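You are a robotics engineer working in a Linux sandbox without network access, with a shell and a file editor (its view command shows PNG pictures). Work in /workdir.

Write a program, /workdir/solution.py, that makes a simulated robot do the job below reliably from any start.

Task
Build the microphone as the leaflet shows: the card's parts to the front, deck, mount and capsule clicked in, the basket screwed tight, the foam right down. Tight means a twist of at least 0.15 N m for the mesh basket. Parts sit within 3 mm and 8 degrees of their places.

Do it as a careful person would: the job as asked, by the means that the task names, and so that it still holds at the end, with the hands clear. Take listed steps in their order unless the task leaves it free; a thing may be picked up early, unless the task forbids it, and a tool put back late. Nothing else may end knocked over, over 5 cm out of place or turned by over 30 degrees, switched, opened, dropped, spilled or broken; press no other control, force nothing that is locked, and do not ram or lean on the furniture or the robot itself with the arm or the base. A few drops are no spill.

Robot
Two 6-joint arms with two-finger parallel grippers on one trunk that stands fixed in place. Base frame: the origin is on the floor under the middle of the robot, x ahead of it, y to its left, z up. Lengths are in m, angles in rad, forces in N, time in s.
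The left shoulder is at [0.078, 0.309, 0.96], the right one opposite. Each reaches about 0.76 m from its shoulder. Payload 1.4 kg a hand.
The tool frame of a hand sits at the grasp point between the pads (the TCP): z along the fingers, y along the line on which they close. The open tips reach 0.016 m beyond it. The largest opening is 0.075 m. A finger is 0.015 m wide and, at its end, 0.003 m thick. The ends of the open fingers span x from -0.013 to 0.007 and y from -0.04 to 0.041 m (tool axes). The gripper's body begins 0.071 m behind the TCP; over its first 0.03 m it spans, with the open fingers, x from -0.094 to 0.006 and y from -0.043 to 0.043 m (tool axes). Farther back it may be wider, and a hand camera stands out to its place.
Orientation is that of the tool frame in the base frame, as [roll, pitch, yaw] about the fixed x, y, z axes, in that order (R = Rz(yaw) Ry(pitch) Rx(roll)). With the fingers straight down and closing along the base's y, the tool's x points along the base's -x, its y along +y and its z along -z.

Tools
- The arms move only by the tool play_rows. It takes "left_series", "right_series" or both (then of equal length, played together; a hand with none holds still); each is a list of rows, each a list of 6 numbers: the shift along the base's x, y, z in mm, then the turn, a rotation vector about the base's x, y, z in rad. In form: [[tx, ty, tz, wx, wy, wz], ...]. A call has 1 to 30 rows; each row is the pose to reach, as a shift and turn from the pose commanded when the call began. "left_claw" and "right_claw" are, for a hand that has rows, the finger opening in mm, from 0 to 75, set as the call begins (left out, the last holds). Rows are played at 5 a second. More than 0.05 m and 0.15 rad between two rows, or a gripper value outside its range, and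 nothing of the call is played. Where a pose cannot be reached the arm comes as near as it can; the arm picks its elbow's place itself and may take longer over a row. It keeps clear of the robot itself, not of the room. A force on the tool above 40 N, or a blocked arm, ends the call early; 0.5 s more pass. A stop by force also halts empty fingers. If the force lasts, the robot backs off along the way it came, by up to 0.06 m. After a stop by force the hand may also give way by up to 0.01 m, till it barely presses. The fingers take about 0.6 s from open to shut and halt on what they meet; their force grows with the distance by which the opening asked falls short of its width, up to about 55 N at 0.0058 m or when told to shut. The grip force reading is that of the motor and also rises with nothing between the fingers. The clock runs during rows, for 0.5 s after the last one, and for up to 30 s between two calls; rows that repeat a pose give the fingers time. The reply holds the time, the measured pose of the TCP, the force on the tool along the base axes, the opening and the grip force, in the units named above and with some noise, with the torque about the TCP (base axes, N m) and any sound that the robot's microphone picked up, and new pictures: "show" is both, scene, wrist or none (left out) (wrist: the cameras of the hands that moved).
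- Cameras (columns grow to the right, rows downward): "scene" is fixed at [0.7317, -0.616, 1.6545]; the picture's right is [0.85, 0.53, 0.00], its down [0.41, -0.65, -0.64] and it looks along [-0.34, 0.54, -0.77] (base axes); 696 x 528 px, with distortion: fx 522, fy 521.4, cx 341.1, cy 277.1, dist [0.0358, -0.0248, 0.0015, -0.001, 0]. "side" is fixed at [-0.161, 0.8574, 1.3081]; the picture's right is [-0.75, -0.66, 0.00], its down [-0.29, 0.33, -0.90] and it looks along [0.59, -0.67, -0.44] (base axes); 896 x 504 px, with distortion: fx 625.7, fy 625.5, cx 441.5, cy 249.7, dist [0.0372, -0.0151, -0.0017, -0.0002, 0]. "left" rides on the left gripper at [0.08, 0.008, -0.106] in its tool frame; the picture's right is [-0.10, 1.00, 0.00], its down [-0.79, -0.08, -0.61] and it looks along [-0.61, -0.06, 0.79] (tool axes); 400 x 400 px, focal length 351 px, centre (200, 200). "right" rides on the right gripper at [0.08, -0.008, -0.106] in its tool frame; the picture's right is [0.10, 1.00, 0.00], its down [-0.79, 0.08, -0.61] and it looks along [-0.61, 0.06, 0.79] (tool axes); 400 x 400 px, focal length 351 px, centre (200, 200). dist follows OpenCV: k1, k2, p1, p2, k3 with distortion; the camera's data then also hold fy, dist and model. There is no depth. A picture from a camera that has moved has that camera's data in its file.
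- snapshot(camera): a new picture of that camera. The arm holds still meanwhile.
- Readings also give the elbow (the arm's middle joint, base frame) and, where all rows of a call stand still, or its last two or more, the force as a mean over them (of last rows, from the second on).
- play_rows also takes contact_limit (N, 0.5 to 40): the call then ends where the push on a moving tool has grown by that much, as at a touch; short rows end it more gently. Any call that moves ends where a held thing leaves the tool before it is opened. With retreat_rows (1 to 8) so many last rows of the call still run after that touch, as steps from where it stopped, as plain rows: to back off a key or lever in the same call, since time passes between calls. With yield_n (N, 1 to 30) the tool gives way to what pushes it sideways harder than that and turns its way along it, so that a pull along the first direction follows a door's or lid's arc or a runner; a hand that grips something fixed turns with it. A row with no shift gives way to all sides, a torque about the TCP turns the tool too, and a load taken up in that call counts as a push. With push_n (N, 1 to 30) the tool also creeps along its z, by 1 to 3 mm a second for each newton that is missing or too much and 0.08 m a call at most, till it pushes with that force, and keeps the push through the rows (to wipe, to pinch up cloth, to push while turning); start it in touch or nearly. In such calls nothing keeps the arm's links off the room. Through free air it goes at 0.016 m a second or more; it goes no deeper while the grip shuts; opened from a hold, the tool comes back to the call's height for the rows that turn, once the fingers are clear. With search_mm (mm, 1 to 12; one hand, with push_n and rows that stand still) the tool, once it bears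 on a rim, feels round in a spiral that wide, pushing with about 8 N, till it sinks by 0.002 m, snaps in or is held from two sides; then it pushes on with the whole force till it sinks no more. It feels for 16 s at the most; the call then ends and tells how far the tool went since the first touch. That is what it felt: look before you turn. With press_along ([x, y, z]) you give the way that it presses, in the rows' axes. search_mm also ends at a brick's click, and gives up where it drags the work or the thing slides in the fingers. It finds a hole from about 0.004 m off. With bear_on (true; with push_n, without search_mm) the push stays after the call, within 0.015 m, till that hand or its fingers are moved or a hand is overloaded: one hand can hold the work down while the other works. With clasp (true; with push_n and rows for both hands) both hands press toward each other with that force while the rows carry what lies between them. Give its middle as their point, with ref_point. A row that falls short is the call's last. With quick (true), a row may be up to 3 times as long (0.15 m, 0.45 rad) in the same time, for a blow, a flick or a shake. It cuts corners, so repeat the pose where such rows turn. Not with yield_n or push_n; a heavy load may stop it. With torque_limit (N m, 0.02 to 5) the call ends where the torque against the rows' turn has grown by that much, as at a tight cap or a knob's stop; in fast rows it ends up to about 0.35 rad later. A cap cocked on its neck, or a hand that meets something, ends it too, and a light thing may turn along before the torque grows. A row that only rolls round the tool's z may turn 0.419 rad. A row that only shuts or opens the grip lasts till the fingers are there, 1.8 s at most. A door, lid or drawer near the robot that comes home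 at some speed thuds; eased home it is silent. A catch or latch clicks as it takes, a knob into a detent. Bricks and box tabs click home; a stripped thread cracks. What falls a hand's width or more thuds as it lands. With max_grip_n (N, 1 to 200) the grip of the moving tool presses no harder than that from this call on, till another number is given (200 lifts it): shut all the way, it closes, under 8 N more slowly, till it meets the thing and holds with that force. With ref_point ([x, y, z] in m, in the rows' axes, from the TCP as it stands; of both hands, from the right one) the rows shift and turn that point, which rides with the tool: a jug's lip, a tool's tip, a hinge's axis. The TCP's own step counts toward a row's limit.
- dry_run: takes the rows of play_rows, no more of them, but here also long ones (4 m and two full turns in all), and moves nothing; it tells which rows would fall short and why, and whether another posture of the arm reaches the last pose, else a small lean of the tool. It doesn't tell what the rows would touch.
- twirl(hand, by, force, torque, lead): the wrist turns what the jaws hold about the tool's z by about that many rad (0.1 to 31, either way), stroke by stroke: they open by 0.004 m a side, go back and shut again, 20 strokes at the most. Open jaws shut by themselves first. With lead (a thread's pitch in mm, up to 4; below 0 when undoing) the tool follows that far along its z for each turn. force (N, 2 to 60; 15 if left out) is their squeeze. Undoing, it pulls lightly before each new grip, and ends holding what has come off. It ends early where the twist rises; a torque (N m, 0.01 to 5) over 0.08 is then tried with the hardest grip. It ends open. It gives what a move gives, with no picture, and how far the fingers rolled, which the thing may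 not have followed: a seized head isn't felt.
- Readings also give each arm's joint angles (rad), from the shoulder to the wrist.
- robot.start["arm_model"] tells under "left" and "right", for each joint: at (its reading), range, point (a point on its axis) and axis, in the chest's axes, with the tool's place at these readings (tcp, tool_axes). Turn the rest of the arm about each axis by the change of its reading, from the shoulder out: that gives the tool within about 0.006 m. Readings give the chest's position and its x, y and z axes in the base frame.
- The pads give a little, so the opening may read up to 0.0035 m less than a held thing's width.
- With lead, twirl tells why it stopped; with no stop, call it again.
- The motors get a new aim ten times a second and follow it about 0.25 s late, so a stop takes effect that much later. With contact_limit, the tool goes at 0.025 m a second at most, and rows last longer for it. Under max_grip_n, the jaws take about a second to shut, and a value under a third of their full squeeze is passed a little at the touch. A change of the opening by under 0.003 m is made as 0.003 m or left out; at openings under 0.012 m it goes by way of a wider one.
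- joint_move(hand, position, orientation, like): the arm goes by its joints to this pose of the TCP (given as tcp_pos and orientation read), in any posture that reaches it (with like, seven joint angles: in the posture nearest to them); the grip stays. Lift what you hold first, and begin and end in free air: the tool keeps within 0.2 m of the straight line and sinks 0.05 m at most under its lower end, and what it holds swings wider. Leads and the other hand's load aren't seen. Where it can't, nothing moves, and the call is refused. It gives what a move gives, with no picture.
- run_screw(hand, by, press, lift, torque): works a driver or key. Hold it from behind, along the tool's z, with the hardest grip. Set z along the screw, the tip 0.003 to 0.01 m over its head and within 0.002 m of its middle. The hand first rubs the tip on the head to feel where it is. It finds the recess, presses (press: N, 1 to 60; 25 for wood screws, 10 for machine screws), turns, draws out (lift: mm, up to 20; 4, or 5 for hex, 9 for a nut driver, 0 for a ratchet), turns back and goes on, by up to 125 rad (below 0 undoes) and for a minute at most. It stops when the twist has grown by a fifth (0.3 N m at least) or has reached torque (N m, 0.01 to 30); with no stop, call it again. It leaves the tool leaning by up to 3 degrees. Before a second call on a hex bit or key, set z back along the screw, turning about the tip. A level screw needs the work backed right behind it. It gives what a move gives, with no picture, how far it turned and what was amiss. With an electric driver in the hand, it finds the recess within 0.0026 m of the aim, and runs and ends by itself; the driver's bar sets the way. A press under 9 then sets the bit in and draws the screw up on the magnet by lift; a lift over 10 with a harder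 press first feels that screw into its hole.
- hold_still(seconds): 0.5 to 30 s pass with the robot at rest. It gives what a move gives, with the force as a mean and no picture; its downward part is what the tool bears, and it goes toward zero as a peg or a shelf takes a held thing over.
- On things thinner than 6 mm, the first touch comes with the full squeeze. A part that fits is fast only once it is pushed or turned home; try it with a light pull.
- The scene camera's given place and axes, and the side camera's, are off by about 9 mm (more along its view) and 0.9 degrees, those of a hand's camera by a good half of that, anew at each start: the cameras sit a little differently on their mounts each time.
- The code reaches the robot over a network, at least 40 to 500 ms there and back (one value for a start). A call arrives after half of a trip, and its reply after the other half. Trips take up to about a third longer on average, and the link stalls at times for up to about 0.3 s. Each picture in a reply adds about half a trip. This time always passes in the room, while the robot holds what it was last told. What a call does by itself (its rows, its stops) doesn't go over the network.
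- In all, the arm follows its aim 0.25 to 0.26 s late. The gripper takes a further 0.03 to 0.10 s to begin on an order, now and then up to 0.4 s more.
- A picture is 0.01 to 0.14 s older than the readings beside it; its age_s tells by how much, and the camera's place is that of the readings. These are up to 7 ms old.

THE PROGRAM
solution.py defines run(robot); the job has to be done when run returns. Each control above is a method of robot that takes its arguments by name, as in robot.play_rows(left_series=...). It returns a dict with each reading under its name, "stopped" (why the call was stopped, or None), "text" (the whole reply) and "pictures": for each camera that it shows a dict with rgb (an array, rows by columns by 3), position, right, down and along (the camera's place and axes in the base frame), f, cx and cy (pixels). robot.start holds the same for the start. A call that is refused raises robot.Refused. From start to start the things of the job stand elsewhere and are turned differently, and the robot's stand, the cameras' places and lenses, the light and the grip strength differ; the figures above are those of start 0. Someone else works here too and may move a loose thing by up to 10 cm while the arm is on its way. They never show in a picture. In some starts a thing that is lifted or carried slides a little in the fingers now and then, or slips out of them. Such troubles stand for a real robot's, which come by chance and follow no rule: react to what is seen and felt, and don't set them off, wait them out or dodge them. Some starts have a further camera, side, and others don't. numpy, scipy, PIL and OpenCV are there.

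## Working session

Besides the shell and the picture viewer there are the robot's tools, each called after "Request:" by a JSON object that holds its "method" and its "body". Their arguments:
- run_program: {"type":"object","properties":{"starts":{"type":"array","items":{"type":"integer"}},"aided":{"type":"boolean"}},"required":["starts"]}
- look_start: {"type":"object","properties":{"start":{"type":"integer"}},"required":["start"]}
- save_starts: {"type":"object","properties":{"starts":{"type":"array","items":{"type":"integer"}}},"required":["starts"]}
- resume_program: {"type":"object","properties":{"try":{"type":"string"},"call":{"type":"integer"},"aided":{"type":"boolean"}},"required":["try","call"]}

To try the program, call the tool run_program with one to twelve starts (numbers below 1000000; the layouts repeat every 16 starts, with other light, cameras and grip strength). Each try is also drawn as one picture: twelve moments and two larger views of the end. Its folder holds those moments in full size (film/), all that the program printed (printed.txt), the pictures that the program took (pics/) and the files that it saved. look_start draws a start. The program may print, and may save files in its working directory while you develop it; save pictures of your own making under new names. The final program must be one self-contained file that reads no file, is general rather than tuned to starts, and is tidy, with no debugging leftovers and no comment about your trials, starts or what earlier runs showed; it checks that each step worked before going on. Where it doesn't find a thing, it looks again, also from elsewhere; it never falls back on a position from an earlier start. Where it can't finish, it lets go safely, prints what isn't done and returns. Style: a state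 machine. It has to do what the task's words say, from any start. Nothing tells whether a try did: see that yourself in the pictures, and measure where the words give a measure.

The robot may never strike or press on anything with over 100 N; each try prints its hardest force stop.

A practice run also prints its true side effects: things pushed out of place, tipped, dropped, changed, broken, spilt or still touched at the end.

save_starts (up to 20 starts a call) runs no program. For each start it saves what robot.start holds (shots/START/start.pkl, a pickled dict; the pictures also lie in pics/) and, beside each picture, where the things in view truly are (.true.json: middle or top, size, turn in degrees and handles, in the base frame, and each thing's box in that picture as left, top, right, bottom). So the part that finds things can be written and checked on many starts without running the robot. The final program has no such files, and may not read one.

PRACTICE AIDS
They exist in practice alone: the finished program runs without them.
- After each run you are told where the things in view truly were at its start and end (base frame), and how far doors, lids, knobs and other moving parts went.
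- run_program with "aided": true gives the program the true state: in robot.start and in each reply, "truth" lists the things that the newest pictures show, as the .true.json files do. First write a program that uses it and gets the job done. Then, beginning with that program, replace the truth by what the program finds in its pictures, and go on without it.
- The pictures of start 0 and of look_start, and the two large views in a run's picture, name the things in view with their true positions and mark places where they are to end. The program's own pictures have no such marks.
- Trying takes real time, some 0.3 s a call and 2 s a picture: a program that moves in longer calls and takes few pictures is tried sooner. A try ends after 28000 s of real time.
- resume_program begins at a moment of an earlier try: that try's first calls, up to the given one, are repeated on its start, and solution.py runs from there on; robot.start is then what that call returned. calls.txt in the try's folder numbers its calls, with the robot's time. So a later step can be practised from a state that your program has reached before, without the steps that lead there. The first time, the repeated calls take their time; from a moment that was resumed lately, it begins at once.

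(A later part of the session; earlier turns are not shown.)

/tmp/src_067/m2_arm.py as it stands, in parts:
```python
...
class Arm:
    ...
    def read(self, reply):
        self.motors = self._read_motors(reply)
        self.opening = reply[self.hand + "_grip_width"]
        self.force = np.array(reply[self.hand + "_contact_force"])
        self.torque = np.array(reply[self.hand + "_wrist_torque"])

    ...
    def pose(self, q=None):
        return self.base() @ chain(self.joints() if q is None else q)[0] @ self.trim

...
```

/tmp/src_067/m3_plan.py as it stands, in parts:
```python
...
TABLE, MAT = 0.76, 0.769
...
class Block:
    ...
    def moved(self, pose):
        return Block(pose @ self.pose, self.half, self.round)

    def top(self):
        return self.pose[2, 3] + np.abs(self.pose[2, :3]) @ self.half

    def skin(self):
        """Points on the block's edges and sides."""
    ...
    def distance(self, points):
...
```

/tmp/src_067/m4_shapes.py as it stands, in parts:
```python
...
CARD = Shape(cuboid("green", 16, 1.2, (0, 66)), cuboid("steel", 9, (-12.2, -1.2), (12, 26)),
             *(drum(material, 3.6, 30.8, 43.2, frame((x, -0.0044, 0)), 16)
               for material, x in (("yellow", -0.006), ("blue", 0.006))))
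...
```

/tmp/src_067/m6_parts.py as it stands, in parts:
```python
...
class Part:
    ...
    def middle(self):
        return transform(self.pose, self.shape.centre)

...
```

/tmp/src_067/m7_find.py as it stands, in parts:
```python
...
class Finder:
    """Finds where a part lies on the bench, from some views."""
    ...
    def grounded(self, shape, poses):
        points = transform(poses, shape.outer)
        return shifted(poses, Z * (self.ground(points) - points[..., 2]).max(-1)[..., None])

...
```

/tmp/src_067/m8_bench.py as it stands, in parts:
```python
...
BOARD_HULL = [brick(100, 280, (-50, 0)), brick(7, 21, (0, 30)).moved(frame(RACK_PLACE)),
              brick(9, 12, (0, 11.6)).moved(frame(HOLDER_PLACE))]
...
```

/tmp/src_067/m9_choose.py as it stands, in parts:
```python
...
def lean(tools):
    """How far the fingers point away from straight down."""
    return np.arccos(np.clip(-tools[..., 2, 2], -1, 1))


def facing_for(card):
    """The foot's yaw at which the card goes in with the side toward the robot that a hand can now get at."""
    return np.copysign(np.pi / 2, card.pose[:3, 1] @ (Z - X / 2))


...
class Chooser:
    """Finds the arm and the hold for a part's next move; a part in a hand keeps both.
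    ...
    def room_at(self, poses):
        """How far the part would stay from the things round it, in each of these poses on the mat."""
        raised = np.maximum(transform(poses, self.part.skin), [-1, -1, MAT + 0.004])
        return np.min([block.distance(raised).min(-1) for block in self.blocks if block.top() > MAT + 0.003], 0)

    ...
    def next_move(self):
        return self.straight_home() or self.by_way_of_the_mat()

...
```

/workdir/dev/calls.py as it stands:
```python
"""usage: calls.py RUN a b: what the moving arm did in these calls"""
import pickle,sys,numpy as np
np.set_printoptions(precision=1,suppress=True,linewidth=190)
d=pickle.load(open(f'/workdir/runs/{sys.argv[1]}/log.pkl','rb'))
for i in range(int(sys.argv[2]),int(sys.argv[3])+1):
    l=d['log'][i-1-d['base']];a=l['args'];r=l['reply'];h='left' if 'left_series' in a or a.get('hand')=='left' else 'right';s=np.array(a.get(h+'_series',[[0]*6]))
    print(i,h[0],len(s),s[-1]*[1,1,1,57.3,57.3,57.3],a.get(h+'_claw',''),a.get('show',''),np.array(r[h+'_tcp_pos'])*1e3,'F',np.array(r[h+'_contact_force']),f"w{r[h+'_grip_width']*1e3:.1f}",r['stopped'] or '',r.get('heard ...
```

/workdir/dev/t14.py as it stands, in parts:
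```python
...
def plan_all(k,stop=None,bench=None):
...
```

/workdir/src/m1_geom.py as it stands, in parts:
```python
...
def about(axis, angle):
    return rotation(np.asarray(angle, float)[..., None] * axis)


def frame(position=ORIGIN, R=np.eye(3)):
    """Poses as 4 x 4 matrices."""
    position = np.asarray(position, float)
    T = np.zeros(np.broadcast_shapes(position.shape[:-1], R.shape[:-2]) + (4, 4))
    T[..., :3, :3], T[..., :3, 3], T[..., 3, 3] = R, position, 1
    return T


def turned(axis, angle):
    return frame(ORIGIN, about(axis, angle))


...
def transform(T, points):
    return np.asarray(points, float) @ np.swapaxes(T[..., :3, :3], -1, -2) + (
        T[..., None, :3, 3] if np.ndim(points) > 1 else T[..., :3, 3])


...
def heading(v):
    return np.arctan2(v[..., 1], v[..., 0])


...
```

View /tmp/m.png

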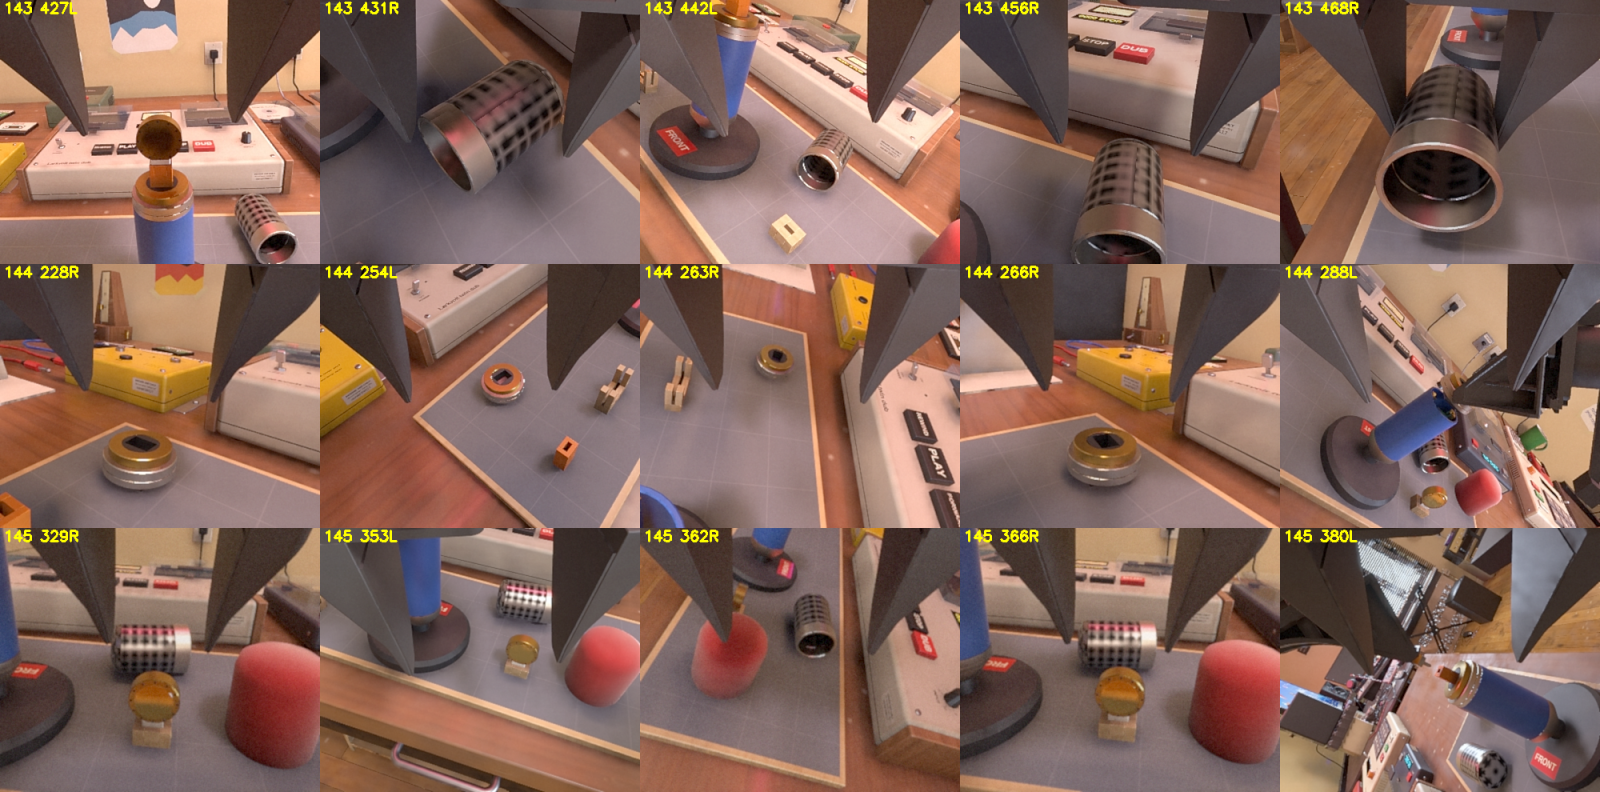

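```bash
cd /workdir; for f in runs/0[4-6]*/trace.txt; do awk -v f=$f '/ TAKE deck/{p=1} / (CHECK|NEXT_PART)/{p=0} /move /{m=$0} p&&/taken|STOP|TROUBLE|MOVED capsule deck/{if($0~/taken/){split(m,a," "); t=a[3]" "a[6]" "$0} else print f, t, "|", $0}' $f; done | cut -c1-230; echo; for f in runs/05[0-4]*/trace.txt runs/06[2-6]*/trace.txt; do awk '/ TAKE deck/{split(m,a," "); printf "%s ", a[6]} /move /{m=$0}' $f; done; echo; awk '$1>=155 && $1<=215' runs/066_start132/trace.txt | cut -c1-200
```

```text
runs/044_start33/trace.txt left lean30 189   taken w44.9/45.6 dev[-0.  -0.8  0.9] | 190 STOP stopped in row 6 (left hand): the held thing left the tool; the commanded pose is now the measured one
runs/044_start33/trace.txt left lean30 189   taken w44.9/45.6 dev[-0.  -0.8  0.9] | 191 TROUBLE a move ended early (stopped in row 6 (left hand): the held thing left the tool; the commanded pose is now the measured one)
runs/045_start55/trace.txt  | 213 MOVED capsule deck [ 0. -2.  0.]
runs/049_start66/trace.txt  | 183 MOVED capsule deck [-49. -39.   0.]
runs/049_start66/trace.txt  | 185 TROUBLE the deck is not where it was expected
runs/050_start72/trace.txt  | 205 TROUBLE the fingers do not get round the deck
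runs/050_start72/trace.txt  | 235 TROUBLE the fingers do not get round the deck
runs/051_start80/trace.txt  | 210 MOVED capsule deck [ 1. -2.  0.]
runs/051_start83/trace.txt  | 186 MOVED capsule deck [  -8. -100.    0.]
runs/051_start83/trace.txt  | 188 TROUBLE the deck is not where it was expected
runs/052_start89/trace.txt left lean20 215   taken w44.9/45.6 dev[-0.2 -0.3 -0. ] | 217 STOP stopped in row 11 (left hand): the held thing left the tool; the commanded pose is now the measured one
runs/052_start89/trace.txt left lean20 215   taken w44.9/45.6 dev[-0.2 -0.3 -0. ] | 218 TROUBLE a move ended early (stopped in row 11 (left hand): the held thing left the tool; the commanded pose is now the measured one)
runs/053_start108/trace.txt left lean40 280   taken w44.9/45.6 dev[0.3 0.1 0.4] | 283 TROUBLE the deck slipped out
runs/062_start111/trace.txt left lean20 190   taken w44.8/45.6 dev[ 0.  -0.7 -1.6] | 193 STOP stopped in row 9 (left hand): the held thing left the tool; the commanded pose is now the measured one
runs/062_start111/trace.txt left lean20 190   taken w44.8/45.6 dev[ 0.  -0.7 -1.6] | 194 TROUBLE a move ended early (stopped in row 9 (left hand): the held thing left the tool; the commanded pose is now the measured one)
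runs/065_start124/trace.txt  | 202 MOVED capsule deck [ 11. -58.   0.]
runs/065_start124/trace.txt  | 205 TROUBLE the deck is not where it was expected
runs/065_start124/trace.txt  | 238 MOVED capsule deck [ 1. -6.  0.]
runs/065_start124/trace.txt left lean40 238   taken w43.2/45.6 dev[-0.   0.   0.1] | 378 TROUBLE the deck does not go in
runs/065_start124/trace.txt left lean40 238   taken w43.2/45.6 dev[-0.   0.   0.1] | 425 TROUBLE the deck does not come into line
runs/065_start126/trace.txt left lean20 216   taken w44.9/45.6 dev[-0.2 -0.4  0.4] | 218 STOP stopped in row 11 (left hand): the held thing left the tool; the commanded pose is now the measured one
runs/065_start126/trace.txt left lean20 216   taken w44.9/45.6 dev[-0.2 -0.4  0.4] | 219 TROUBLE a move ended early (stopped in row 11 (left hand): the held thing left the tool; the commanded pose is now the measured one)
runs/066_start132/trace.txt  | 177 MOVED capsule deck [-2.  1.  0.]
runs/066_start132/trace.txt right lean20 177   taken w44.8/45.6 dev[-0.4  0.2 -0.8] | 179 STOP stopped in row 10 (right hand): the held thing left the tool; the commanded pose is now the measured one
runs/066_start132/trace.txt right lean20 177   taken w44.8/45.6 dev[-0.4  0.2 -0.8] | 180 TROUBLE a move ended early (stopped in row 10 (right hand): the held thing left the tool; the commanded pose is now the measured one)
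runs/066_start132/trace.txt right lean20 177   taken w44.8/45.6 dev[-0.4  0.2 -0.8] | 215 MOVED capsule deck [ 1. -2.  0.]

lean20 lean20 lean30 lean30 lean20 lean30 lean20 lean20 lean30 lean20 lean40 lean30 lean20 lean20 lean20 lean40 lean20 lean20 lean40 lean20 lean20 lean30 lean40 lean50 lean20 lean30 lean20 lean20 lean20 lean20 lean20 lean40 lean30 lean10 lean20 lean30 lean40 lean40 lean35 lean35 lean30 lean20 lean20 lean20 lean10 lean20 lean10 lean20 lean30 lean40 
157   ex T tube 94/96/241 87/89/326 0/0/0 d[ 0.4 -0.6 -1.6 -0.3  0.2  0.1] off[ 0.5  0.  -0. ][-0.2 -0.1  0. ] TRUE xy[0. 0.] z48 yaw158 tilt0
157 NEXT_PART tube t411
157 CHOOSE deck t411
157   move right cost3.1 w46 lean20 through=True goal=None
157 TAKE deck t411
160   ex  deck 82/91/310 d[0.1 0.  0.1 0.1 0.  0.2] 
177 MOVED capsule deck [-2.  1.  0.]
177   taken w44.8/45.6 dev[-0.4  0.2 -0.8]
178 INSERT deck t455
179 STOP stopped in row 10 (right hand): the held thing left the tool; the commanded pose is now the measured one
180 TROUBLE a move ended early (stopped in row 10 (right hand): the held thing left the tool; the commanded pose is now the measured one)
180 RECOVER deck t460
182 LOCATE deck t463
193   find deck agr0.91 odds1.27 n6338 at[455.2 -13.  779.4] up[-0. -0. 10.] err[17.2  2.  -0.6]
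193 CHOOSE deck t501
193   move right cost2.9 w46 lean10 through=True goal=None
193 TAKE deck t501
196   ex  deck 77/86/308 d[-0.2 -0.1  0.1  0.  -0.1 -0. ] 
215 MOVED capsule deck [ 1. -2.  0.]
215   taken w44.8/45.6 dev[-0.2  0.3 -0. ]
```

```bash
cd /workdir; ls -d runs/0[4-6]*/trace.txt | wc -l; for f in runs/0[4-6]*/trace.txt; do awk -v f=$f '/ (TAKE|INSERT|SET_DOWN|PUSH_HOME|TIGHTEN) /{p=$2" "$3; n0=$1} /taken/{tk=$1} /STOP.*held thing|slid in the|slipped/{print f, p, "take@"tk, $0}' $f; done | sed 's/the commanded.*//;s/runs.//;s/.trace.txt//' | cut -c1-150; python3 dev/calls.py 066_start132 174 182 | cut -c1-260
```

```text
86
043_start5 TAKE foot take@50 51 STOP stopped in row 10 (left hand): the held thing left the tool; 
043_start5 TAKE card take@217 218 STOP stopped in row 4 (left hand): the held thing left the tool; 
043_start6 INSERT foam take@589 614 STOP stopped in row 4 (right hand): the held thing left the tool; 
043_start8 TAKE capsule take@354 355 STOP stopped in row 8 (right hand): the held thing left the tool; 
043_start8 TAKE foam take@443 686 STOP stopped in row 1 (right hand): the held thing left the tool; 
044_start33 TAKE deck take@189 190 STOP stopped in row 6 (left hand): the held thing left the tool; 
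044_start39 TAKE foam take@517 783 STOP stopped in row 1 (right hand): the held thing left the tool; 
044_start44 TAKE card take@84 85 STOP stopped in row 6 (right hand): the held thing left the tool; 
044_start45 TAKE foam take@309 564 STOP stopped in row 1 (left hand): the held thing left the tool; 
044_start46 TAKE foam take@327 546 STOP stopped in row 1 (right hand): the held thing left the tool; 
044_start47 INSERT foam take@619 625 STOP stopped in row 5 (right hand): the held thing left the tool; 
044_start5 TAKE foam take@361 610 STOP stopped in row 1 (right hand): the held thing left the tool; 
045_start48 TAKE foam take@386 629 STOP stopped in row 1 (right hand): the held thing left the tool; 
045_start55 TAKE foam take@404 648 STOP stopped in row 1 (right hand): the held thing left the tool; 
045_start57 TAKE foam take@434 674 STOP stopped in row 1 (right hand): the held thing left the tool; 
045_start58 TAKE foam take@423 667 STOP stopped in row 1 (right hand): the held thing left the tool; 
045_start59 TAKE foam take@630 631 STOP stopped in row 1 (right hand): the held thing left the tool; 
045_start60 SET_DOWN card take@66 72 STOP stopped in row 10 (right hand): the held thing left the tool; 
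046_start60 TAKE foam take@501 711 STOP stopped in row 1 (right hand): the held thing left the tool; 
048_start73 TAKE foam take@347 577 STOP stopped in row 1 (right hand): the held thing left the tool; 
048_start76 SET_DOWN foot take@44 46 STOP stopped in row 13 (right hand): the held thing left the tool; 
048_start76 TAKE foam take@472 734 STOP stopped in row 1 (right hand): the held thing left the tool; 
048_start77 TAKE foam take@308 549 STOP stopped in row 1 (left hand): the held thing left the tool; 
048_start79 TAKE foam take@373 588 STOP stopped in row 1 (right hand): the held thing left the tool; 
049_start65 TAKE foam take@358 676 STOP stopped in row 1 (right hand): the held thing left the tool; 
049_start66 TAKE foam take@369 622 STOP stopped in row 1 (right hand): the held thing left the tool; 
049_start67 TAKE tube take@97 98 STOP stopped in row 8 (right hand): the held thing left the tool; 
049_start67 TAKE foam take@446 696 STOP stopped in row 1 (right hand): the held thing left the tool; 
049_start68 TAKE foam take@290 519 STOP stopped in row 1 (right hand): the held thing left the tool; 
049_start74 TAKE foam take@323 549 STOP stopped in row 1 (right hand): the held thing left the tool; 
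050_start69 TAKE foam take@355 620 STOP stopped in row 1 (right hand): the held thing left the tool; 
050_start70 TAKE foam take@587 588 STOP stopped in row 8 (right hand): the held thing left the tool; 
050_start71 INSERT foam take@661 695 STOP stopped in row 4 (right hand): the held thing left the tool; 
050_start71 INSERT foam take@661 696 STOP stopped (right hand): the held thing left the tool; 
050_start72 TAKE foot take@40 41 STOP stopped in row 7 (right hand): the held thing left the tool; 
050_start72 TAKE foam take@419 687 STOP stopped in row 1 (right hand): the held thing left the tool; 
050_start75 TAKE foam take@314 590 STOP stopped in row 1 (right hand): the held thing left the tool; 
050_start78 TAKE foam take@327 659 STOP stopped in row 1 (right hand): the held thing left the tool; 
051_start72 TAKE foam take@473 735 STOP stopped in row 1 (right hand): the held thing left the tool; 
051_start78 TAKE foam take@404 651 STOP stopped in row 1 (right hand): the held thing left the tool; 
051_start80 TAKE foam take@372 628 STOP stopped in row 1 (right hand): the held thing left the tool; 
051_start81 TAKE foam take@429 738 STOP stopped in row 1 (right hand): the held thing left the tool; 
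051_start82 INSERT foam take@687 701 STOP stopped in row 4 (right hand): the held thing left the tool; 
051_start83 TAKE foam take@504 760 STOP stopped in row 1 (right hand): the held thing left the tool; 
052_start87 TAKE capsule take@370 372 STOP stopped in row 7 (right hand): the held thing left the tool; 
052_start87 TAKE foam take@592 888 STOP stopped in row 1 (right hand): the held thing left the tool; 
052_start89 TAKE deck take@215 217 STOP stopped in row 11 (left hand): the held thing left the tool; 
052_start89 TAKE foam take@391 710 STOP stopped in row 1 (right hand): the held thing left the tool; 
052_start92 TAKE foam take@400 667 STOP stopped in row 1 (right hand): the held thing left the tool; 
052_start93 TAKE tube take@140 141 STOP stopped in row 6 (left hand): the held thing left the tool; 
052_start93 TAKE foam take@414 692 STOP stopped in row 1 (left hand): the held thing left the tool; 
052_start95 TAKE foam take@591 592 STOP stopped in row 1 (right hand): the held thing left the tool; 
052_start97 TAKE foam take@520 857 STOP stopped in row 1 (right hand): the held thing left the tool; 
053_start103 TAKE foot take@74 77 TROUBLE the foot slipped out
053_start103 INSERT card take@155 161 TROUBLE the card slipped out
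053_start108 INSERT tube take@128 135 STOP stopped in row 14 (left hand): the held thing left the tool; 
053_start108 TAKE deck take@280 283 TROUBLE the deck slipped out
053_start108 INSERT capsule take@470 475 TROUBLE the capsule slipped out
053_start108 TAKE foam take@629 936 STOP stopped in row 1 (right hand): the held thing left the tool; 
053_start98 TAKE card take@147 151 TROUBLE the card slipped out
053_start98 TAKE mount take@391 395 TROUBLE the mount slipped out
053_start98 TAKE basket take@550 553 TROUBLE the basket slipped out
053_start98 TAKE foam take@579 866 STOP stopped in row 1 (right hand): the held thing left the tool; 
053_start99 INSERT card take@66 72 TROUBLE the card slipped out
062_start107 TAKE foam take@358 637 STOP stopped in row 1 (right hand): the held thing left the tool; 
062_start109 TAKE foam take@351 600 STOP stopped in row 1 (left hand): the held thing left the tool; 
062_start110 INSERT card take@101 107 TROUBLE the card has slid in the fingers
062_start110 TAKE foam take@368 641 STOP stopped in row 1 (right hand): the held thing left the tool; 
062_start111 INSERT deck take@190 193 STOP stopped in row 9 (left hand): the held thing left the tool; 
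062_start112 TAKE foam take@398 676 STOP stopped in row 1 (right hand): the held thing left the tool; 
065_start113 TAKE foam take@850 851 STOP stopped in row 1 (right hand): the held thing left the tool; 
065_start114 INSERT foam take@602 607 STOP stopped in row 5 (right hand): the held thing left the tool; 
065_start115 TAKE foam take@359 602 STOP stopped in row 1 (right hand): the held thing left the tool; 
065_start119 TAKE foam take@386 690 STOP stopped in row 1 (right hand): the held thing left the tool; 
065_start119 INSERT foam take@691 699 STOP stopped in row 2 (right hand): the held thing left the tool; 
065_start124 TAKE foam take@655 948 STOP stopped in row 1 (right hand): the held thing left the tool; 
065_start126 INSERT deck take@216 218 STOP stopped in row 11 (left hand): the held thing left the tool; 
065_start126 TAKE foam take@373 652 STOP stopped in row 1 (right hand): the held thing left the tool; 
066_start132 INSERT deck take@177 179 STOP stopped in row 10 (right hand): the held thing left the tool; 
066_start132 TAKE foam take@353 655 STOP stopped in row 1 (right hand): the held thing left the tool; 
066_start133 TAKE foam take@348 655 STOP stopped in row 1 (right hand): the held thing left the tool; 
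066_start134 TAKE foam take@371 667 STOP stopped in row 1 (right hand): the held thing left the tool; 
066_start137 TAKE foam take@387 651 STOP stopped in row 1 (right hand): the held thing left the tool; 
066_start138 TAKE foam take@387 683 STOP stopped in row 1 (right hand): the held thing left the tool; 
066_start140 TAKE foam take@472 742 STOP stopped in row 1 (right hand): the held thing left the tool; 
174 r 4 [ 0.1  0.1  1.1  0.  -0.1 -0.2]   [448.1  22.  792.7] F [ 1.5  1.4 -0.2] w64.0  
175 r 1 [0. 0. 0. 0. 0. 0.]   [447.8  22.3 792.6] F [0.6 1.1 0.3] w64.0  
176 r 4 [-0.5  0.5 -0.   0.2  0.1  0.1]   [447.1  23.2 792.5] F [-2.3 -0.4 -0.1] w64.0  
177 r 1 [0. 0. 0. 0. 0. 0.] 0.0  [447.2  23.  792.5] F [-0.3 -0.1  0.6] w44.8  
178 r 11 [-0.2  0.1 39.7  0.1  0.2  0.1]   [444.9  20.6 826.6] F [-0.6 -0.8 -1.2] w44.8  
179 r 28 [ -80.3 -190.2   96.6    0.6    1.4    0.1]   [422.2 -42.6 911. ] F [-0.1  0.9  0.6] w0.0 stopped in row 10 (right hand): the held thing left the tool; the commanded pose is now the measured one 
180 r 1 [0. 0. 0. 0. 0. 0.]   [422.1 -42.4 911. ] F [1.2 0.3 0. ] w0.0  
181 l 4 [-0.  -1.3  1.4  0.  -0.5 -0.2]   [ 227.5  366.4 1000.1] F [ 1.5  1.1 -0.5] w75.2  
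182 r 4 [-0.2  0.2 -0.   0.   0.  -0. ]   [421.9 -42.3 910.9] F [0.9 0.8 0.3] w0.0  
```

```bash
cd /workdir; cat dev/synth.py; cat dev/x_faults.py; cat dev/replay.py; ls dev | tr '\n' ' '
```

```text
"""planner check on made-up layouts: synth.py "range(..)" """
import os;os.chdir('/workdir')
exec(open('/workdir/dev/t14.py').read().split("if __name__")[0])
def synth(n):
    r=np.random.default_rng(1000+n);U=r.uniform;k=r.integers(16);b=setup(k)
    B=frame((U(.39,.525),U(-.19,.06),MAT),about(Z,U(-.045,.045)));M=B@inverse(b.board)
    b.furniture=[TABLE_TOP]+[x.moved(M) for x in b.furniture[1:]];b.board=B
    leaf=M@pickle.load(open(f'cache/found{k}.pkl','rb'))['leaflet']
    F=Finder.__new__(Finder);F.shelves=[BOARD_HULL[0].moved(B)]
    for p in b.parts: p.pose=None
    P={p.name:p for p in b.parts}
    def at(p,x,y,rest,yaw=None): return F.grounded(p.shape,B@frame((x/1e3,y/1e3,0),about(Z,U(-np.pi,np.pi) if yaw is None else yaw))@rest)
    def near(x,y,d):
        a=U(0,2*np.pi);d=d*np.sqrt(U(0,1));return x+d*np.cos(a),y+d*np.sin(a)
    def draw(p):
        n=p.name;I=np.eye(4)
        if n=='foot': return at(p,U(-71,50),U(-35,65),I)
        if n=='card': return B@p.nests[1] if U()<.33 else at(p,U(-75,-15),U(35,180),p.rests[0])
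        if n=='tube': return at(p,U(-100,112),U(-75,365) if U()<.7 else U(320,365),p.rests[int(U()<.22)])
        if n=='deck': return at(p,*near(40,220,28*(U()<.3)),I)
        if n=='mount': return at(p,-45,220,I,np.pi/2) if U()<.6 else at(p,*near(-45,220,22),p.rests[1+r.integers(2)])
        if n=='capsule': return B@p.nests[0] if U()<.5 else at(p,*near(-45,-130,38),p.rests[0])
        if n=='basket': return at(p,45,-135,I) if U()<.45 else at(p,*near(45,-135,30),p.rests[1])
        return at(p,U(-112,78),U(-360,-205),I)
    def free(p,T,margin=.003):
        pts=transform(T,p.skin);pts[:,2]=np.maximum(pts[:,2],MAT+.004);mid=transform(T,p.shape.centre)
        nested=any(np.allclose(T,B@x) for x in p.nests)
        blocks=[x.moved(o.pose) for o in b.parts if o is not p and o.pose is not None for x in o.hull]+([] if nested else b.furniture[2:-2])
        own=[x.moved(T) for x in p.hull]
        L=transform(inverse(leaf),pts)
        return all(x.distance(np.vstack([pts,mid])).min()>margin for x in blocks) and all(o.distance(x.skin()).min()>margin for x in blocks if x.half.max()<.1 for o in own) and not ((np.abs(L[:,1])<.212)&(L[:,0]<.0)&(L[:,0]>-.1)).any() and not (np.abs(L[:,1])<(.215 if T[2,2]>.9 else .17)).any()
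    for name in('foot','deck','mount','capsule','basket','card','tube','foam'):
        p=P[name]
        for _ in range(500):
            T=draw(p)
            if free(p,T): break
        else: print('no place',name)
        p.pose=T
    if U()<.5:
        p=b.parts[r.integers(1,8)]
        if not any(np.allclose(p.pose,B@x) for x in p.nests):
            for _ in range(50):
                a=U(0,2*np.pi);T=F.grounded(p.shape,shifted(p.pose,U(.04,.1)*np.array([np.cos(a),np.sin(a),0])))
                L=transform(inverse(B),transform(T,p.shape.centre))
                if free(p,T,.012) and abs(L[0])<.11 and abs(L[1])<.37: p.pose=T;break
    return b
def picture(b,size=900):
    col=dict(foot=(60,60,60),card=(0,160,0),tube=(220,60,0),deck=(0,170,220),mount=(0,110,255),capsule=(0,220,220),basket=(150,150,150),foam=(0,0,230))
    img=np.full((size//2,size,3),255,np.uint8);P=lambda p:(int(size/2-p[1]*size*.9),int(size/2-(p[0]-.2)*size*.9))
    for blk in b.furniture[1:]: cv2.polylines(img,[cv2.convexHull(np.array([P(p) for p in np.clip(blk.skin(),[.2,-.58,0],[.74,.58,9])]))],True,(0,0,0),1)
    for p in b.parts:
        cv2.fillPoly(img,[cv2.convexHull(np.array([P(q) for q in transform(p.pose,p.skin)]))],col[p.name]);cv2.circle(img,P(p.pose[:3,3]),2,(255,0,255),-1)
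    return img
if __name__=='__main__' and sys.argv[0].endswith('synth.py'):
    for n in eval(sys.argv[1]): plan_all(n,bench=synth(n))

# practice only: drops by opening the fingers, and a forced slide
_PLAN = {(0.56, -0.10): dict(slide=2, lift=('tube', 'deck'), hover=('capsule',)),
         (0.48, 0.01): dict(side=('card',), lift=('mount', 'basket'), hover=()),
         (0.54, -0.05): dict(slide=1, lift=('foot', 'foam'), hover=('card', 'mount')),
         (0.38, -0.03): dict(hover=('card', 'deck', 'basket'), lift=('capsule',))}
_DONE = set(); _SLID = [0]
def _plan():
    if not hasattr(_plan, 'p'):
        c = np.array(truth(JOB[0].robot.start)['microphone foot']['centre'][:2]) if STATE is None else np.array(KEY)
        _plan.p = _PLAN[min(_PLAN, key=lambda k: norm(c - k))]; tr('PLAN', _plan.p)
    return _plan.p
def _drop(rig, arm, why):
    tr('INJECT drop', why, arm.held.name); _DONE.add((why, arm.held.name))
    sq = arm.held.squeeze
    rig.grip(arm, min(arm.opening + 0.02, WIDE_OPEN), rows=4); rig.grip(arm, 0 if sq else arm.held.holds.widths[0] - SOFT_GRIP, sq or 200, rows=4)
_lift = Hands.lift
def _lifted(self, arm, height=LIFT):
    _lift(self, arm, height); n = arm.held.name; n = next(k for k in NAMES if k == n)
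    if n in _plan().get('lift', ()) and ('lift', n) not in _DONE:
        _drop(self.rig, arm, 'lift'); self.check_grip(arm)
    if n in _plan().get('side', ()) and ('side', n) not in _DONE:
        self.rig.glide(arm, shifted(arm.pose(), np.array([0.0, -0.05, 0.01])), 0.006)
        _drop(self.rig, arm, 'side'); self.check_grip(arm)
Hands.lift = _lifted
_watch = Hands.watch
def _watched(self, arm, *a):
    if arm.held and arm.held.name in _plan().get('hover', ()) and ('hover', arm.held.name) not in _DONE:
        self.rig.glide(arm, shifted(arm.pose(), np.array([0.0, 0.05 * np.sign(SHOULDER[arm.hand][1]), 0.005])), 0.006)
        _drop(self.rig, arm, 'hover'); self.check_grip(arm)
    return _watch(self, arm, *a)
Hands.watch = _watched
_toward = Chooser.toward
def _towards(self, site):
    if not self.sliding and not self.holder and _SLID[0] < _plan().get('slide', 0):
        _SLID[0] += 1; return None
    return _toward(self, site)
Chooser.toward = _towards
"""usage: replay.py RUN [STATEFILE]: feeds a logged run's replies to the current code (as long as its calls are the same)."""
import glob,pickle,sys,os
for _f in sorted(glob.glob('/workdir/src/m*.py')): exec(compile(open(_f).read(),_f,'exec'))
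os.makedirs('/tmp/rp',exist_ok=True);os.chdir('/tmp/rp')
exec(compile(open('/workdir/dev/trace.py').read(),'trace','exec'))
class Diverged(BaseException): pass
class Replay:
    class Refused(Exception): pass
    def __init__(s,run,state=None,strict=True):
        s.d=pickle.load(open(f'/workdir/runs/{run}/log.pkl','rb'));s.n=0 if state is None else state['calls']-s.d['base'];s.strict=strict
        s.start=s.d['log'][s.n-1]['reply'] if s.n else s.d['start']
    def __getattr__(s,name):
        def f(**k):
            if s.n>=len(s.d['log']): raise Diverged('end')
            l=s.d['log'][s.n];s.n+=1
            if l['name']!=name or set(k)!=set(l['args']) or s.strict and any(np.shape(k[x])!=np.shape(l['args'][x]) for x in k): raise Diverged(s.n+s.d['base'])
            return l['reply']
        return f
def state_of(run,name): return pickle.load(open(glob.glob(f'/workdir/runs/{run}/c{name}*.state')[0],'rb'))
def job_at(run,name,strict=True):
    s=state_of(run,name);job=JOB[0]=Job(Replay(run,s,strict));return job,restore(job,s)
def play(job,state):
    try: job.run(state)
    except Diverged as e: print('diverged',e)
if __name__=='__main__' and len(sys.argv)>1 and sys.argv[0].endswith('replay.py'):
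    if len(sys.argv)>2: play(*job_at(sys.argv[1],sys.argv[2]))
    else: JOB[0]=Job(Replay(sys.argv[1]));play(JOB[0],State.SURVEY)
    print(open('/tmp/rp/trace.txt').read())
aid.py armview.py bands.py bands2.py base0.py bends.py bias.py body.py body2.py cal.pkl cal0.py calls.py colours.py dims.json dims.py e1.py e10.py e11.py e2.py e20.py e3.py e4.py e5.py e6.py e7.py e8.py e9.py ends.py ends2.py fake.py findall.py fing.py fric.py gaps.py give.py give2.py kin0.py leaf.py lines.py log.py mem.py mkcache.py mkcache2.py mkex.py mont.py off.py pics.py pinch.py pops.py pops2.py pops3.py pops4.py pp.py reach.py refind.py replay.py show.py stack.py sub.py sum.py synth.py t1.py t10.py t11.py t12.py t13.py t14.py t15.py t16.py t17.py t18.py t19.py t2.py t20.py t21.py t22.py t23.py t24.py t25.py t26.py t27.py t28.py t29.py t3.py t30.py t31.py t32.py t33.py t34.py t4.py t40.py t41.py t42.py t5.py t50.py t51.py t52.py t53.py t6.py t60.py t61.py t7.py t8.py t9.py trace.py track.py twin0.py twin1.py twin2.py twin3.py twist.py viserr.py x1.py x2.py x_arm.py x_card.py x_faults.py x_pin1.py x_pin2.py x_pin3.py x_pop.py x_pop2.py x_pop3.py x_pop4.py yaws.py 
```

```bash
cd /workdir; cat src/m3_plan.py
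```

```text
# ----------------------------------------------------------------------------- keeping clear

TABLE, MAT = 0.76, 0.769
FINGER_TIP, FINGER_FRONT = 0.0162, 0.0068
LINK_RADII = np.repeat([0.05, 0.046, 0.042, 0.043], [5, 5, 2, 1])
FINGER_LEVELS = np.array([16.2, 12, 7.5, 2.5, -3, -9, -16, -24, -33, -42, -50, -66]) / 1e3


class Block:
    """A box, or a cylinder about its z axis, that is in the way."""

    def __init__(self, pose, half, round_=False):
        self.pose, self.half, self.round = pose, np.asarray(half, float), round_

    def moved(self, pose):
        return Block(pose @ self.pose, self.half, self.round)

    def top(self):
        return self.pose[2, 3] + np.abs(self.pose[2, :3]) @ self.half

    def skin(self):
        """Points on the block's edges and sides."""
        if self.round:
            angle = np.linspace(0, 2 * np.pi, 6 + int(self.half[0] / 0.003), endpoint=False)
            ring = np.c_[np.cos(angle), np.sin(angle)]
        else:
            ring = np.array(list(itertools.product((-1, 0, 1), repeat=2)))
        levels = np.linspace(-1, 1, 2 + int(self.half[2] / 0.015))
        return transform(self.pose, np.array([(*point, z) for point in ring for z in levels]) * self.half)

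    def distance(self, points):
        local = np.abs((points - self.pose[:3, 3]) @ self.pose[:3, :3])
        if self.round:
            beyond = np.stack([norm(local[..., :2]), local[..., 2]], -1) - self.half[1:]
        else:
            beyond = local - self.half
        return norm(np.maximum(beyond, 0)) + np.minimum(beyond.max(-1), 0)


def box_between(low, high, pose=np.eye(4)):
    low, high = np.array(low), np.array(high)
    return Block(pose @ frame((low + high) / 2), (high - low) / 2)


ROBOT_STAND = [box_between((-0.15, -0.45, 0), (0.13, 0.45, 0.91)), Block(frame((0, 0, 1)), (0.06, 0.06, 1), True)]
TABLE_TOP = box_between((0.2, -1, 0), (1.2, 1, TABLE))


def finger_back(z):
    return np.interp(z, [-0.05, -0.044, -0.035, -0.02, 0, FINGER_TIP], [-0.093, -0.073, -0.056, -0.039, -0.02, -0.007])


def finger_thickness(z):
    return np.interp(z, [-0.064, -0.0097, FINGER_TIP], [0.0295, 0.007, 0.0025])


def finger_balls(opening):
    """Points on the edges and faces of both fingers, as balls of no size in the tool frame."""
    balls = []
    for z, side in itertools.product(FINGER_LEVELS, (-1, 1)):
        for y, step in ((opening / 2, 0.016), (opening / 2 + finger_thickness(z), 0.026)):
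            count = 2 + int((FINGER_FRONT - finger_back(z)) / step + 0.2)
            balls += [(x, side * y, z, 0) for x in np.linspace(finger_back(z), FINGER_FRONT, count)]
    return np.array(balls)


def hand_balls(arm):
    """Balls that cover the gripper's body and its camera, in the tool frame."""
    camera = transform(arm.mount, [0, 0, -0.011])
    balls = [(x, y, -0.075, 0.017) for x in np.linspace(-0.083, -0.005, 5) for y in (-0.03, -0.01, 0.01, 0.03)]
    balls += [(-0.044, 0, z, 0.042) for z in (-0.115, -0.15)] + [(*camera, 0.028)]
    balls += [(*point, 0.015) for point in np.linspace([-0.005, 0, -0.125], camera, 5)[:-1]]
    return np.array(balls)


def placed_balls(arm, q, balls):
    """Centres and radii of the given tool-frame balls, followed by those that cover the arm's links."""
    tool, places, axes = chain(q)
    _, shoulder, elbow, bend, wrist, _ = np.moveaxis(places, -2, 0)
    crook = elbow + 0.057 * (bend - elbow) + 0.231 * np.cross(bend - elbow, axes[..., 2, :])
    motor = wrist - 0.066 * axes[..., 4, :]
    links = [a + (b - a) * t for a, b, steps in ((shoulder, elbow, np.linspace(0.3, 1, 4)), (crook, bend, np.linspace(0, 1, 6)),
                                                 (motor, motor + bend - wrist, (0, 0.3))) for t in steps]
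    centres = np.concatenate([transform(tool, balls[:, :3]), np.stack([*links, wrist], -2)], -2)
    return transform(arm.base(), centres), np.r_[balls[:, 3], LINK_RADII]


def gap_between(centres, radii, blocks):
    """The least distance between balls and blocks, up to 5 cm."""
    gap = np.full(centres.shape[:-2], 0.05)
    for group in (radii == 0, radii > 0):
        points = centres[..., group, :]
        middle = points.mean(-2)
        reach = norm(points - middle[..., None, :]).max(-1) + radii[group].max()
        for block in blocks:
            near = block.distance(middle) - reach < gap
            gap[near] = np.minimum(gap[near], (block.distance(points[near]) - radii[group]).min(-1))
    return gap


class Space:
    """The room as one arm meets it, with a given finger opening and load."""

    def __init__(self, arm, blocks, other=None, opening=None, load=None):
        self.arm, self.blocks = arm, blocks
        self.balls = np.vstack([finger_balls(arm.opening if opening is None else opening), hand_balls(arm)]
                               + ([] if load is None else [load]))
        self.other = other

    def gap(self, q, blocks):
        """How far the arm stays from these blocks."""
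        return gap_between(*placed_balls(self.arm, q, self.balls), blocks)

    def clearance(self, q):
        """How far the arm stays from everything, the robot itself included."""
        q = np.asarray(q)
        if len(q) > 300:
            return np.concatenate([self.clearance(part) for part in np.array_split(q, 1 + len(q) // 300)])
        centres, radii = placed_balls(self.arm, q, self.balls)
        coarse = (radii > 0) | (np.arange(len(radii)) % 4 == 0)
        outer, sizes = centres[:, coarse], radii[coarse]
        beyond_elbow = np.r_[:len(sizes) - 13, -8:0]
        own = norm(centres[:, :-13:4, None] - centres[:, None, -13:-5]) - radii[:-13:4, None] - radii[-13:-5]
        gaps = [gap_between(centres, radii, self.blocks), own.min((1, 2)) + 0.01,
                *((block.distance(outer[:, beyond_elbow]) - sizes[beyond_elbow]).min(1) - 0.025 for block in ROBOT_STAND)]
        if self.other is not None:
            apart = cdist(outer.reshape(-1, 3), self.other[0]) - self.other[1]
            gaps.append((apart.min(1).reshape(-1, len(sizes)) - sizes).min(1) - 0.012)
        return np.min(gaps, 0)

    def is_free(self, a, b, margin, slope=0.2):
        """Whether the straight joint path keeps the margin, or close to its ends gains room at that slope."""
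        t = np.linspace(0, 1, 3 + int(travel(a, b) / 0.014))
        gaps = self.clearance(a + (b - a) * t[:, None])
        along = t * travel(a, b)
        needed = np.minimum(margin, np.minimum(gaps[0] + slope * along, gaps[-1] + slope * along[::-1]) - 0.002)
        return bool(np.all(gaps >= needed))

    def is_bearable(self, q):
        """Whether the arm can hold its burden in these postures."""
        return HOISTING * self.arm.burden * compliance(q, ORIGIN) < MOST_GIVE

    def exits(self, q):
        """Joint angles with the hand raised or drawn back from where it is at q."""
        pose = self.arm.pose(q)
        ways = unit([Z, -pose[:3, 2], Z - pose[:3, 2], Z - X, Z + 1.5 * Y, Z - 1.5 * Y])
        exits, room = self.arm.solve(shifted(pose, np.vstack([ways * distance for distance in (0.03, 0.07, 0.13)])))
        exits = exits[(room > 0.02) & self.is_bearable(exits)]
        return exits[self.clearance(exits) > min(self.clearance(q[None])[0] - 0.002, 0.012)]

    def route(self, start, goal):
        """Corners of a free joint path from start to goal, as roomy as can be found, or None."""
        routes = (self._route(start, goal, margin, slope) for margin, slope in ((0.025, 0.2), (0.0125, 0.2), (0.0125, 0.05)))
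        return next(filter(None, routes), None)

    def _route(self, start, goal, margin, slope):
        if self.is_free(start, goal, margin, slope):
            return [start, goal]
        spread = RANDOM.uniform(0.08, 0.45, (400, 1))
        vias = start + (goal - start) * RANDOM.uniform(0, 1, (400, 1)) + RANDOM.normal(size=(400, 6)) * spread
        vias += np.array([0, -0.35, 0, 0.1, 0, 0]) * RANDOM.uniform(0, 5, (400, 1)) * spread
        vias = np.clip(vias, JOINT_LOW + 0.08, JOINT_HIGH - 0.08)
        vias = vias[(self.clearance(vias) > margin + 0.003) & self.is_bearable(vias)]
        vias = vias[np.argsort(travel(start, vias) + travel(vias, goal))]
        nodes = np.vstack([start, goal, self.exits(start), self.exits(goal), vias[:15], vias[15::12]])
        lengths = travel(nodes[:, None], nodes[None]) + 0.04
        tried = set()
        while len(tried) < 400:
            before = dijkstra(lengths, indices=0, return_predecessors=True)[1]
            if before[1] < 0:
                break
            path = [1]
            while path[-1]:
                path.append(before[path[-1]])
            for a, b in zip(path[1:], path):
                if (a, b) not in tried and not self.is_free(nodes[a], nodes[b], margin, slope):
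                    lengths[a, b] = lengths[b, a] = np.inf
                tried.add((a, b))
                if np.isinf(lengths[a, b]):
                    break
            else:
                return list(nodes[path[::-1]])
        return None


def travel(a, b):
    """Roughly how far the hand goes between two sets of joint angles."""
    return norm((np.asarray(b) - a) * [0.5, 0.5, 0.42, 0.26, 0.2, 0.13])


def sampled(corners, step):
    """A joint path cut into rows, slower at both ends."""
    lengths = np.r_[0, np.cumsum([travel(a, b) for a, b in zip(corners, corners[1:])])]
    t = np.linspace(0, 1, 3 + int(1.3 * lengths[-1] / step))[1:]
    along = (0.4 * t + 0.6 * t * t * (3 - 2 * t)) * lengths[-1]
    return np.stack([np.interp(along, lengths, column) for column in np.transpose(corners)], -1)


def camera_poses(arm, target, distances, pixel, count=1500):
    """Reachable joint angles at which the hand's camera has the target at that pixel, and the lines of sight."""
    azimuth = heading(target - SHOULDER[arm.hand]) + RANDOM.uniform(-1.2, 1.2, count)
    axes = tool_axes(azimuth, RANDOM.uniform(-0.5, 1.6, count), RANDOM.uniform(-1.5, 1.5, count))
    seat = arm.camera_seat()
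    ray = seat[:3, :3] @ unit([*((np.array(pixel) - 200) / 351), 1])
    spot = seat[:3, 3] + ray * RANDOM.uniform(*distances, (count, 1))
    q, room = arm.solve(frame(target - (axes @ spot[..., None])[..., 0], axes))
    return q[room > 0.05], (axes @ ray)[room > 0.05]
```

```bash
cd /workdir; cat dev/t14.py
```

```text
# planner check on the found poses
exec(open('dev/off.py').read())
class R: pass
def setup(k):
    c=cached(SURVEYS[k]);r=R();r.start=pickle.load(open(f'shots/{k}/start.pkl','rb'));rig=Rig(r);bench=Bench(rig);F=pickle.load(open(f'cache/found{k}.pkl','rb'));bench.board=c['board']
    for p in bench.parts: p.pose=F[p.name]
    bench.furniture=[TABLE_TOP,*(b.moved(bench.board) for b in BOARD_HULL),*(Block(*b) for b in F['dev']),*(b.moved(F['leaflet']) for b in LEAFLET_HULL)]
    return bench
def plan_all(k,stop=None,bench=None):
    bench=bench or setup(k);t=time.time();foot=bench.foot;out=[f'{k:2d} foot']
    site=Chooser(bench,foot).building_site()
    for _ in range(5):
        plan=Chooser(bench,foot).toward(site) or Chooser(bench,foot,sliding=True).toward(site)
        if not plan: break
        out.append('~'*plan.sliding+f'{plan.arm.hand[0]}{np.degrees(lean(plan.hold)):.0f}');foot.pose=plan.goal
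    out.append(str(np.r_[foot.pose[:2,3]*100,heading(foot.pose[:2,0])*57.3].round().astype(int)))
    for p in bench.parts[1:]:
        if p.name==stop: print(' '.join(out));return bench,p
        out.append(p.name[:4]+('' if abs(p.pose[2,2])>.9 else '_'))
        for _ in range(5):
            for daring in range(3):
                plan=Chooser(bench,p,daring).next_move()
                if plan: break
            if not plan: out.append('-----');break
            s='!'*daring+f'{plan.arm.hand[0]}{np.degrees(lean(plan.hold)):.0f}'
            if plan.goal is None: out.append(s+('' if plan.through else '*'));break
            out.append(f'[{s}]');p.pose=plan.goal
        p.pose=p.home();bench.built.append(p)
    print(' '.join(out),round(time.time()-t),flush=True)
if __name__=='__main__':
    for k in eval(sys.argv[1]): plan_all(k)
```

```bash
cd /workdir; cat > dev/drops.py <<'E'
"""drops.py part "range(..)" n: share of dropped poses from which the planner finds no way home"""
import os;os.chdir('/workdir')
exec(open('/workdir/dev/t14.py').read().split("if __name__")[0])
def way(bench,p):
    out=[];foot=bench.foot;fp=foot.pose
    if p.shape is CARD and facing_for(p)*heading(foot.pose[:2,0])<0:
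        foot.pose=foot.pose@turned(Z,np.pi);out.append('turn')
    try:
        for _ in range(4):
            for daring in range(3):
                plan=Chooser(bench,p,daring).next_move()
                if plan: break
            if not plan: return False,out
            out.append('!'*daring+f'{plan.arm.hand[0]}{np.degrees(lean(plan.hold)):.0f}w{plan.width*1e3:.0f}')
            if plan.goal is None: return True,out
            p.pose=plan.goal
        return False,out
    finally: foot.pose=fp
def cases(name,k,n):
    bench,p=plan_all(k,name);r=np.random.default_rng(k);U=r.uniform;start=p.middle();F=Finder.__new__(Finder);F.shelves=[BOARD_HULL[0].moved(bench.board)]
    for i in range(n):
        for _ in range(200):
            t=U(0,.7)*(U()<.5);c=start+(bench.foot.pose[:3,3]-start)*t+r.normal(size=3)*(.02+.03*t);j=r.integers(len(p.rests))
            T=F.grounded(p.shape,frame(c*[1,1,0],about(Z,U(-np.pi,np.pi)))@p.rests[j])
            pts=transform(T,p.skin);pts[:,2]=np.maximum(pts[:,2],MAT+.004)
            blocks=[b for b in bench.blocks([p]) if b.top()>MAT+.003]
            if min(b.distance(np.vstack([pts,transform(T,p.shape.centre)])).min() for b in blocks)>0 and all(o.moved(T).distance(x.skin()).min()>0 for x in blocks if x.half.max()<.1 for o in p.hull): break
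        p.pose=T;yield bench,p,j
if __name__=='__main__' and sys.argv[0].endswith('drops.py'):
  for k in eval(sys.argv[2]):
    for bench,p,j in cases(sys.argv[1],k,int(sys.argv[3])):
        T=p.pose;room=Chooser(bench,p).room_at(T[None])[0];ok,out=way(bench,p)
        print('   ','ok ' if ok else 'DEAD',k,'rest',j,(transform(T,p.shape.centre)[:2]*1e3).round(),'up',round(np.degrees(heading(T[:2,2]))),'room',round(room*1e3),*out,flush=True)
E
export OMP_NUM_THREADS=1; (timeout 280 python3 dev/drops.py card "range(0,16,2)" 8 > /tmp/d0.txt 2>&1 &  timeout 280 python3 dev/drops.py card "range(1,16,2)" 8 > /tmp/d1.txt 2>&1; wait); cat /tmp/d0.txt /tmp/d1.txt | grep -c " ok "; cat /tmp/d0.txt /tmp/d1.txt | grep -E "DEAD|Error"
```

```text
126
    DEAD 0 rest 1 [511.   3.] up -130 room 17 turn
    DEAD 6 rest 1 [445. 129.] up -46 room 9
```

```bash
cd /workdir; export OMP_NUM_THREADS=1; (for p in mount tube foam; do timeout 130 python3 dev/drops.py $p "range(0,16,3)" 8 > /tmp/d_$p.txt 2>&1; done &  for p in capsule basket deck; do timeout 130 python3 dev/drops.py $p "range(1,16,3)" 8 > /tmp/d_$p.txt 2>&1; done; wait); for p in mount tube foam capsule basket deck; do echo $p $(grep -c " ok " /tmp/d_$p.txt); grep -E "DEAD|Error" /tmp/d_$p.txt; done; grep -c turn /tmp/d0.txt /tmp/d1.txt; grep -h "rest 1" /tmp/d0.txt | head -12
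```

```text
mount 48
tube 15
foam 35
capsule 16
basket 21
    DEAD 1 rest 1 [ 579. -132.] up 28 room 25 r110w45 r110w45 r110w45 r110w45
deck 32
/tmp/d0.txt:28
/tmp/d1.txt:39
    ok  0 rest 1 [456. -36.] up -141 room 4 turn l70w19
    DEAD 0 rest 1 [511.   3.] up -130 room 17 turn
    ok  0 rest 1 [511. -54.] up -116 room 10 turn !!r70w32 r50w19
    ok  0 rest 1 [517. -50.] up 76 room 15 turn r110w19 r70w19
    ok  0 rest 1 [485. -31.] up 104 room 2 turn r90w19 r50w19
    ok  0 rest 1 [504. -12.] up -3 room 11 turn r110w19 r70w19
    ok  2 rest 1 [335. 117.] up 74 room 26 l80w19
    ok  2 rest 1 [370. 120.] up -14 room 1 r110w19 r60w19
    ok  2 rest 1 [348.  86.] up 122 room 13 l50w19 r60w19
    ok  4 rest 1 [408. -63.] up 81 room 5 r80w19 r50w19
    ok  4 rest 1 [356. -38.] up -3 room 1 !!l110w19 r60w19
    ok  4 rest 1 [354. -15.] up 170 room 1 r60w19 r50w19
```

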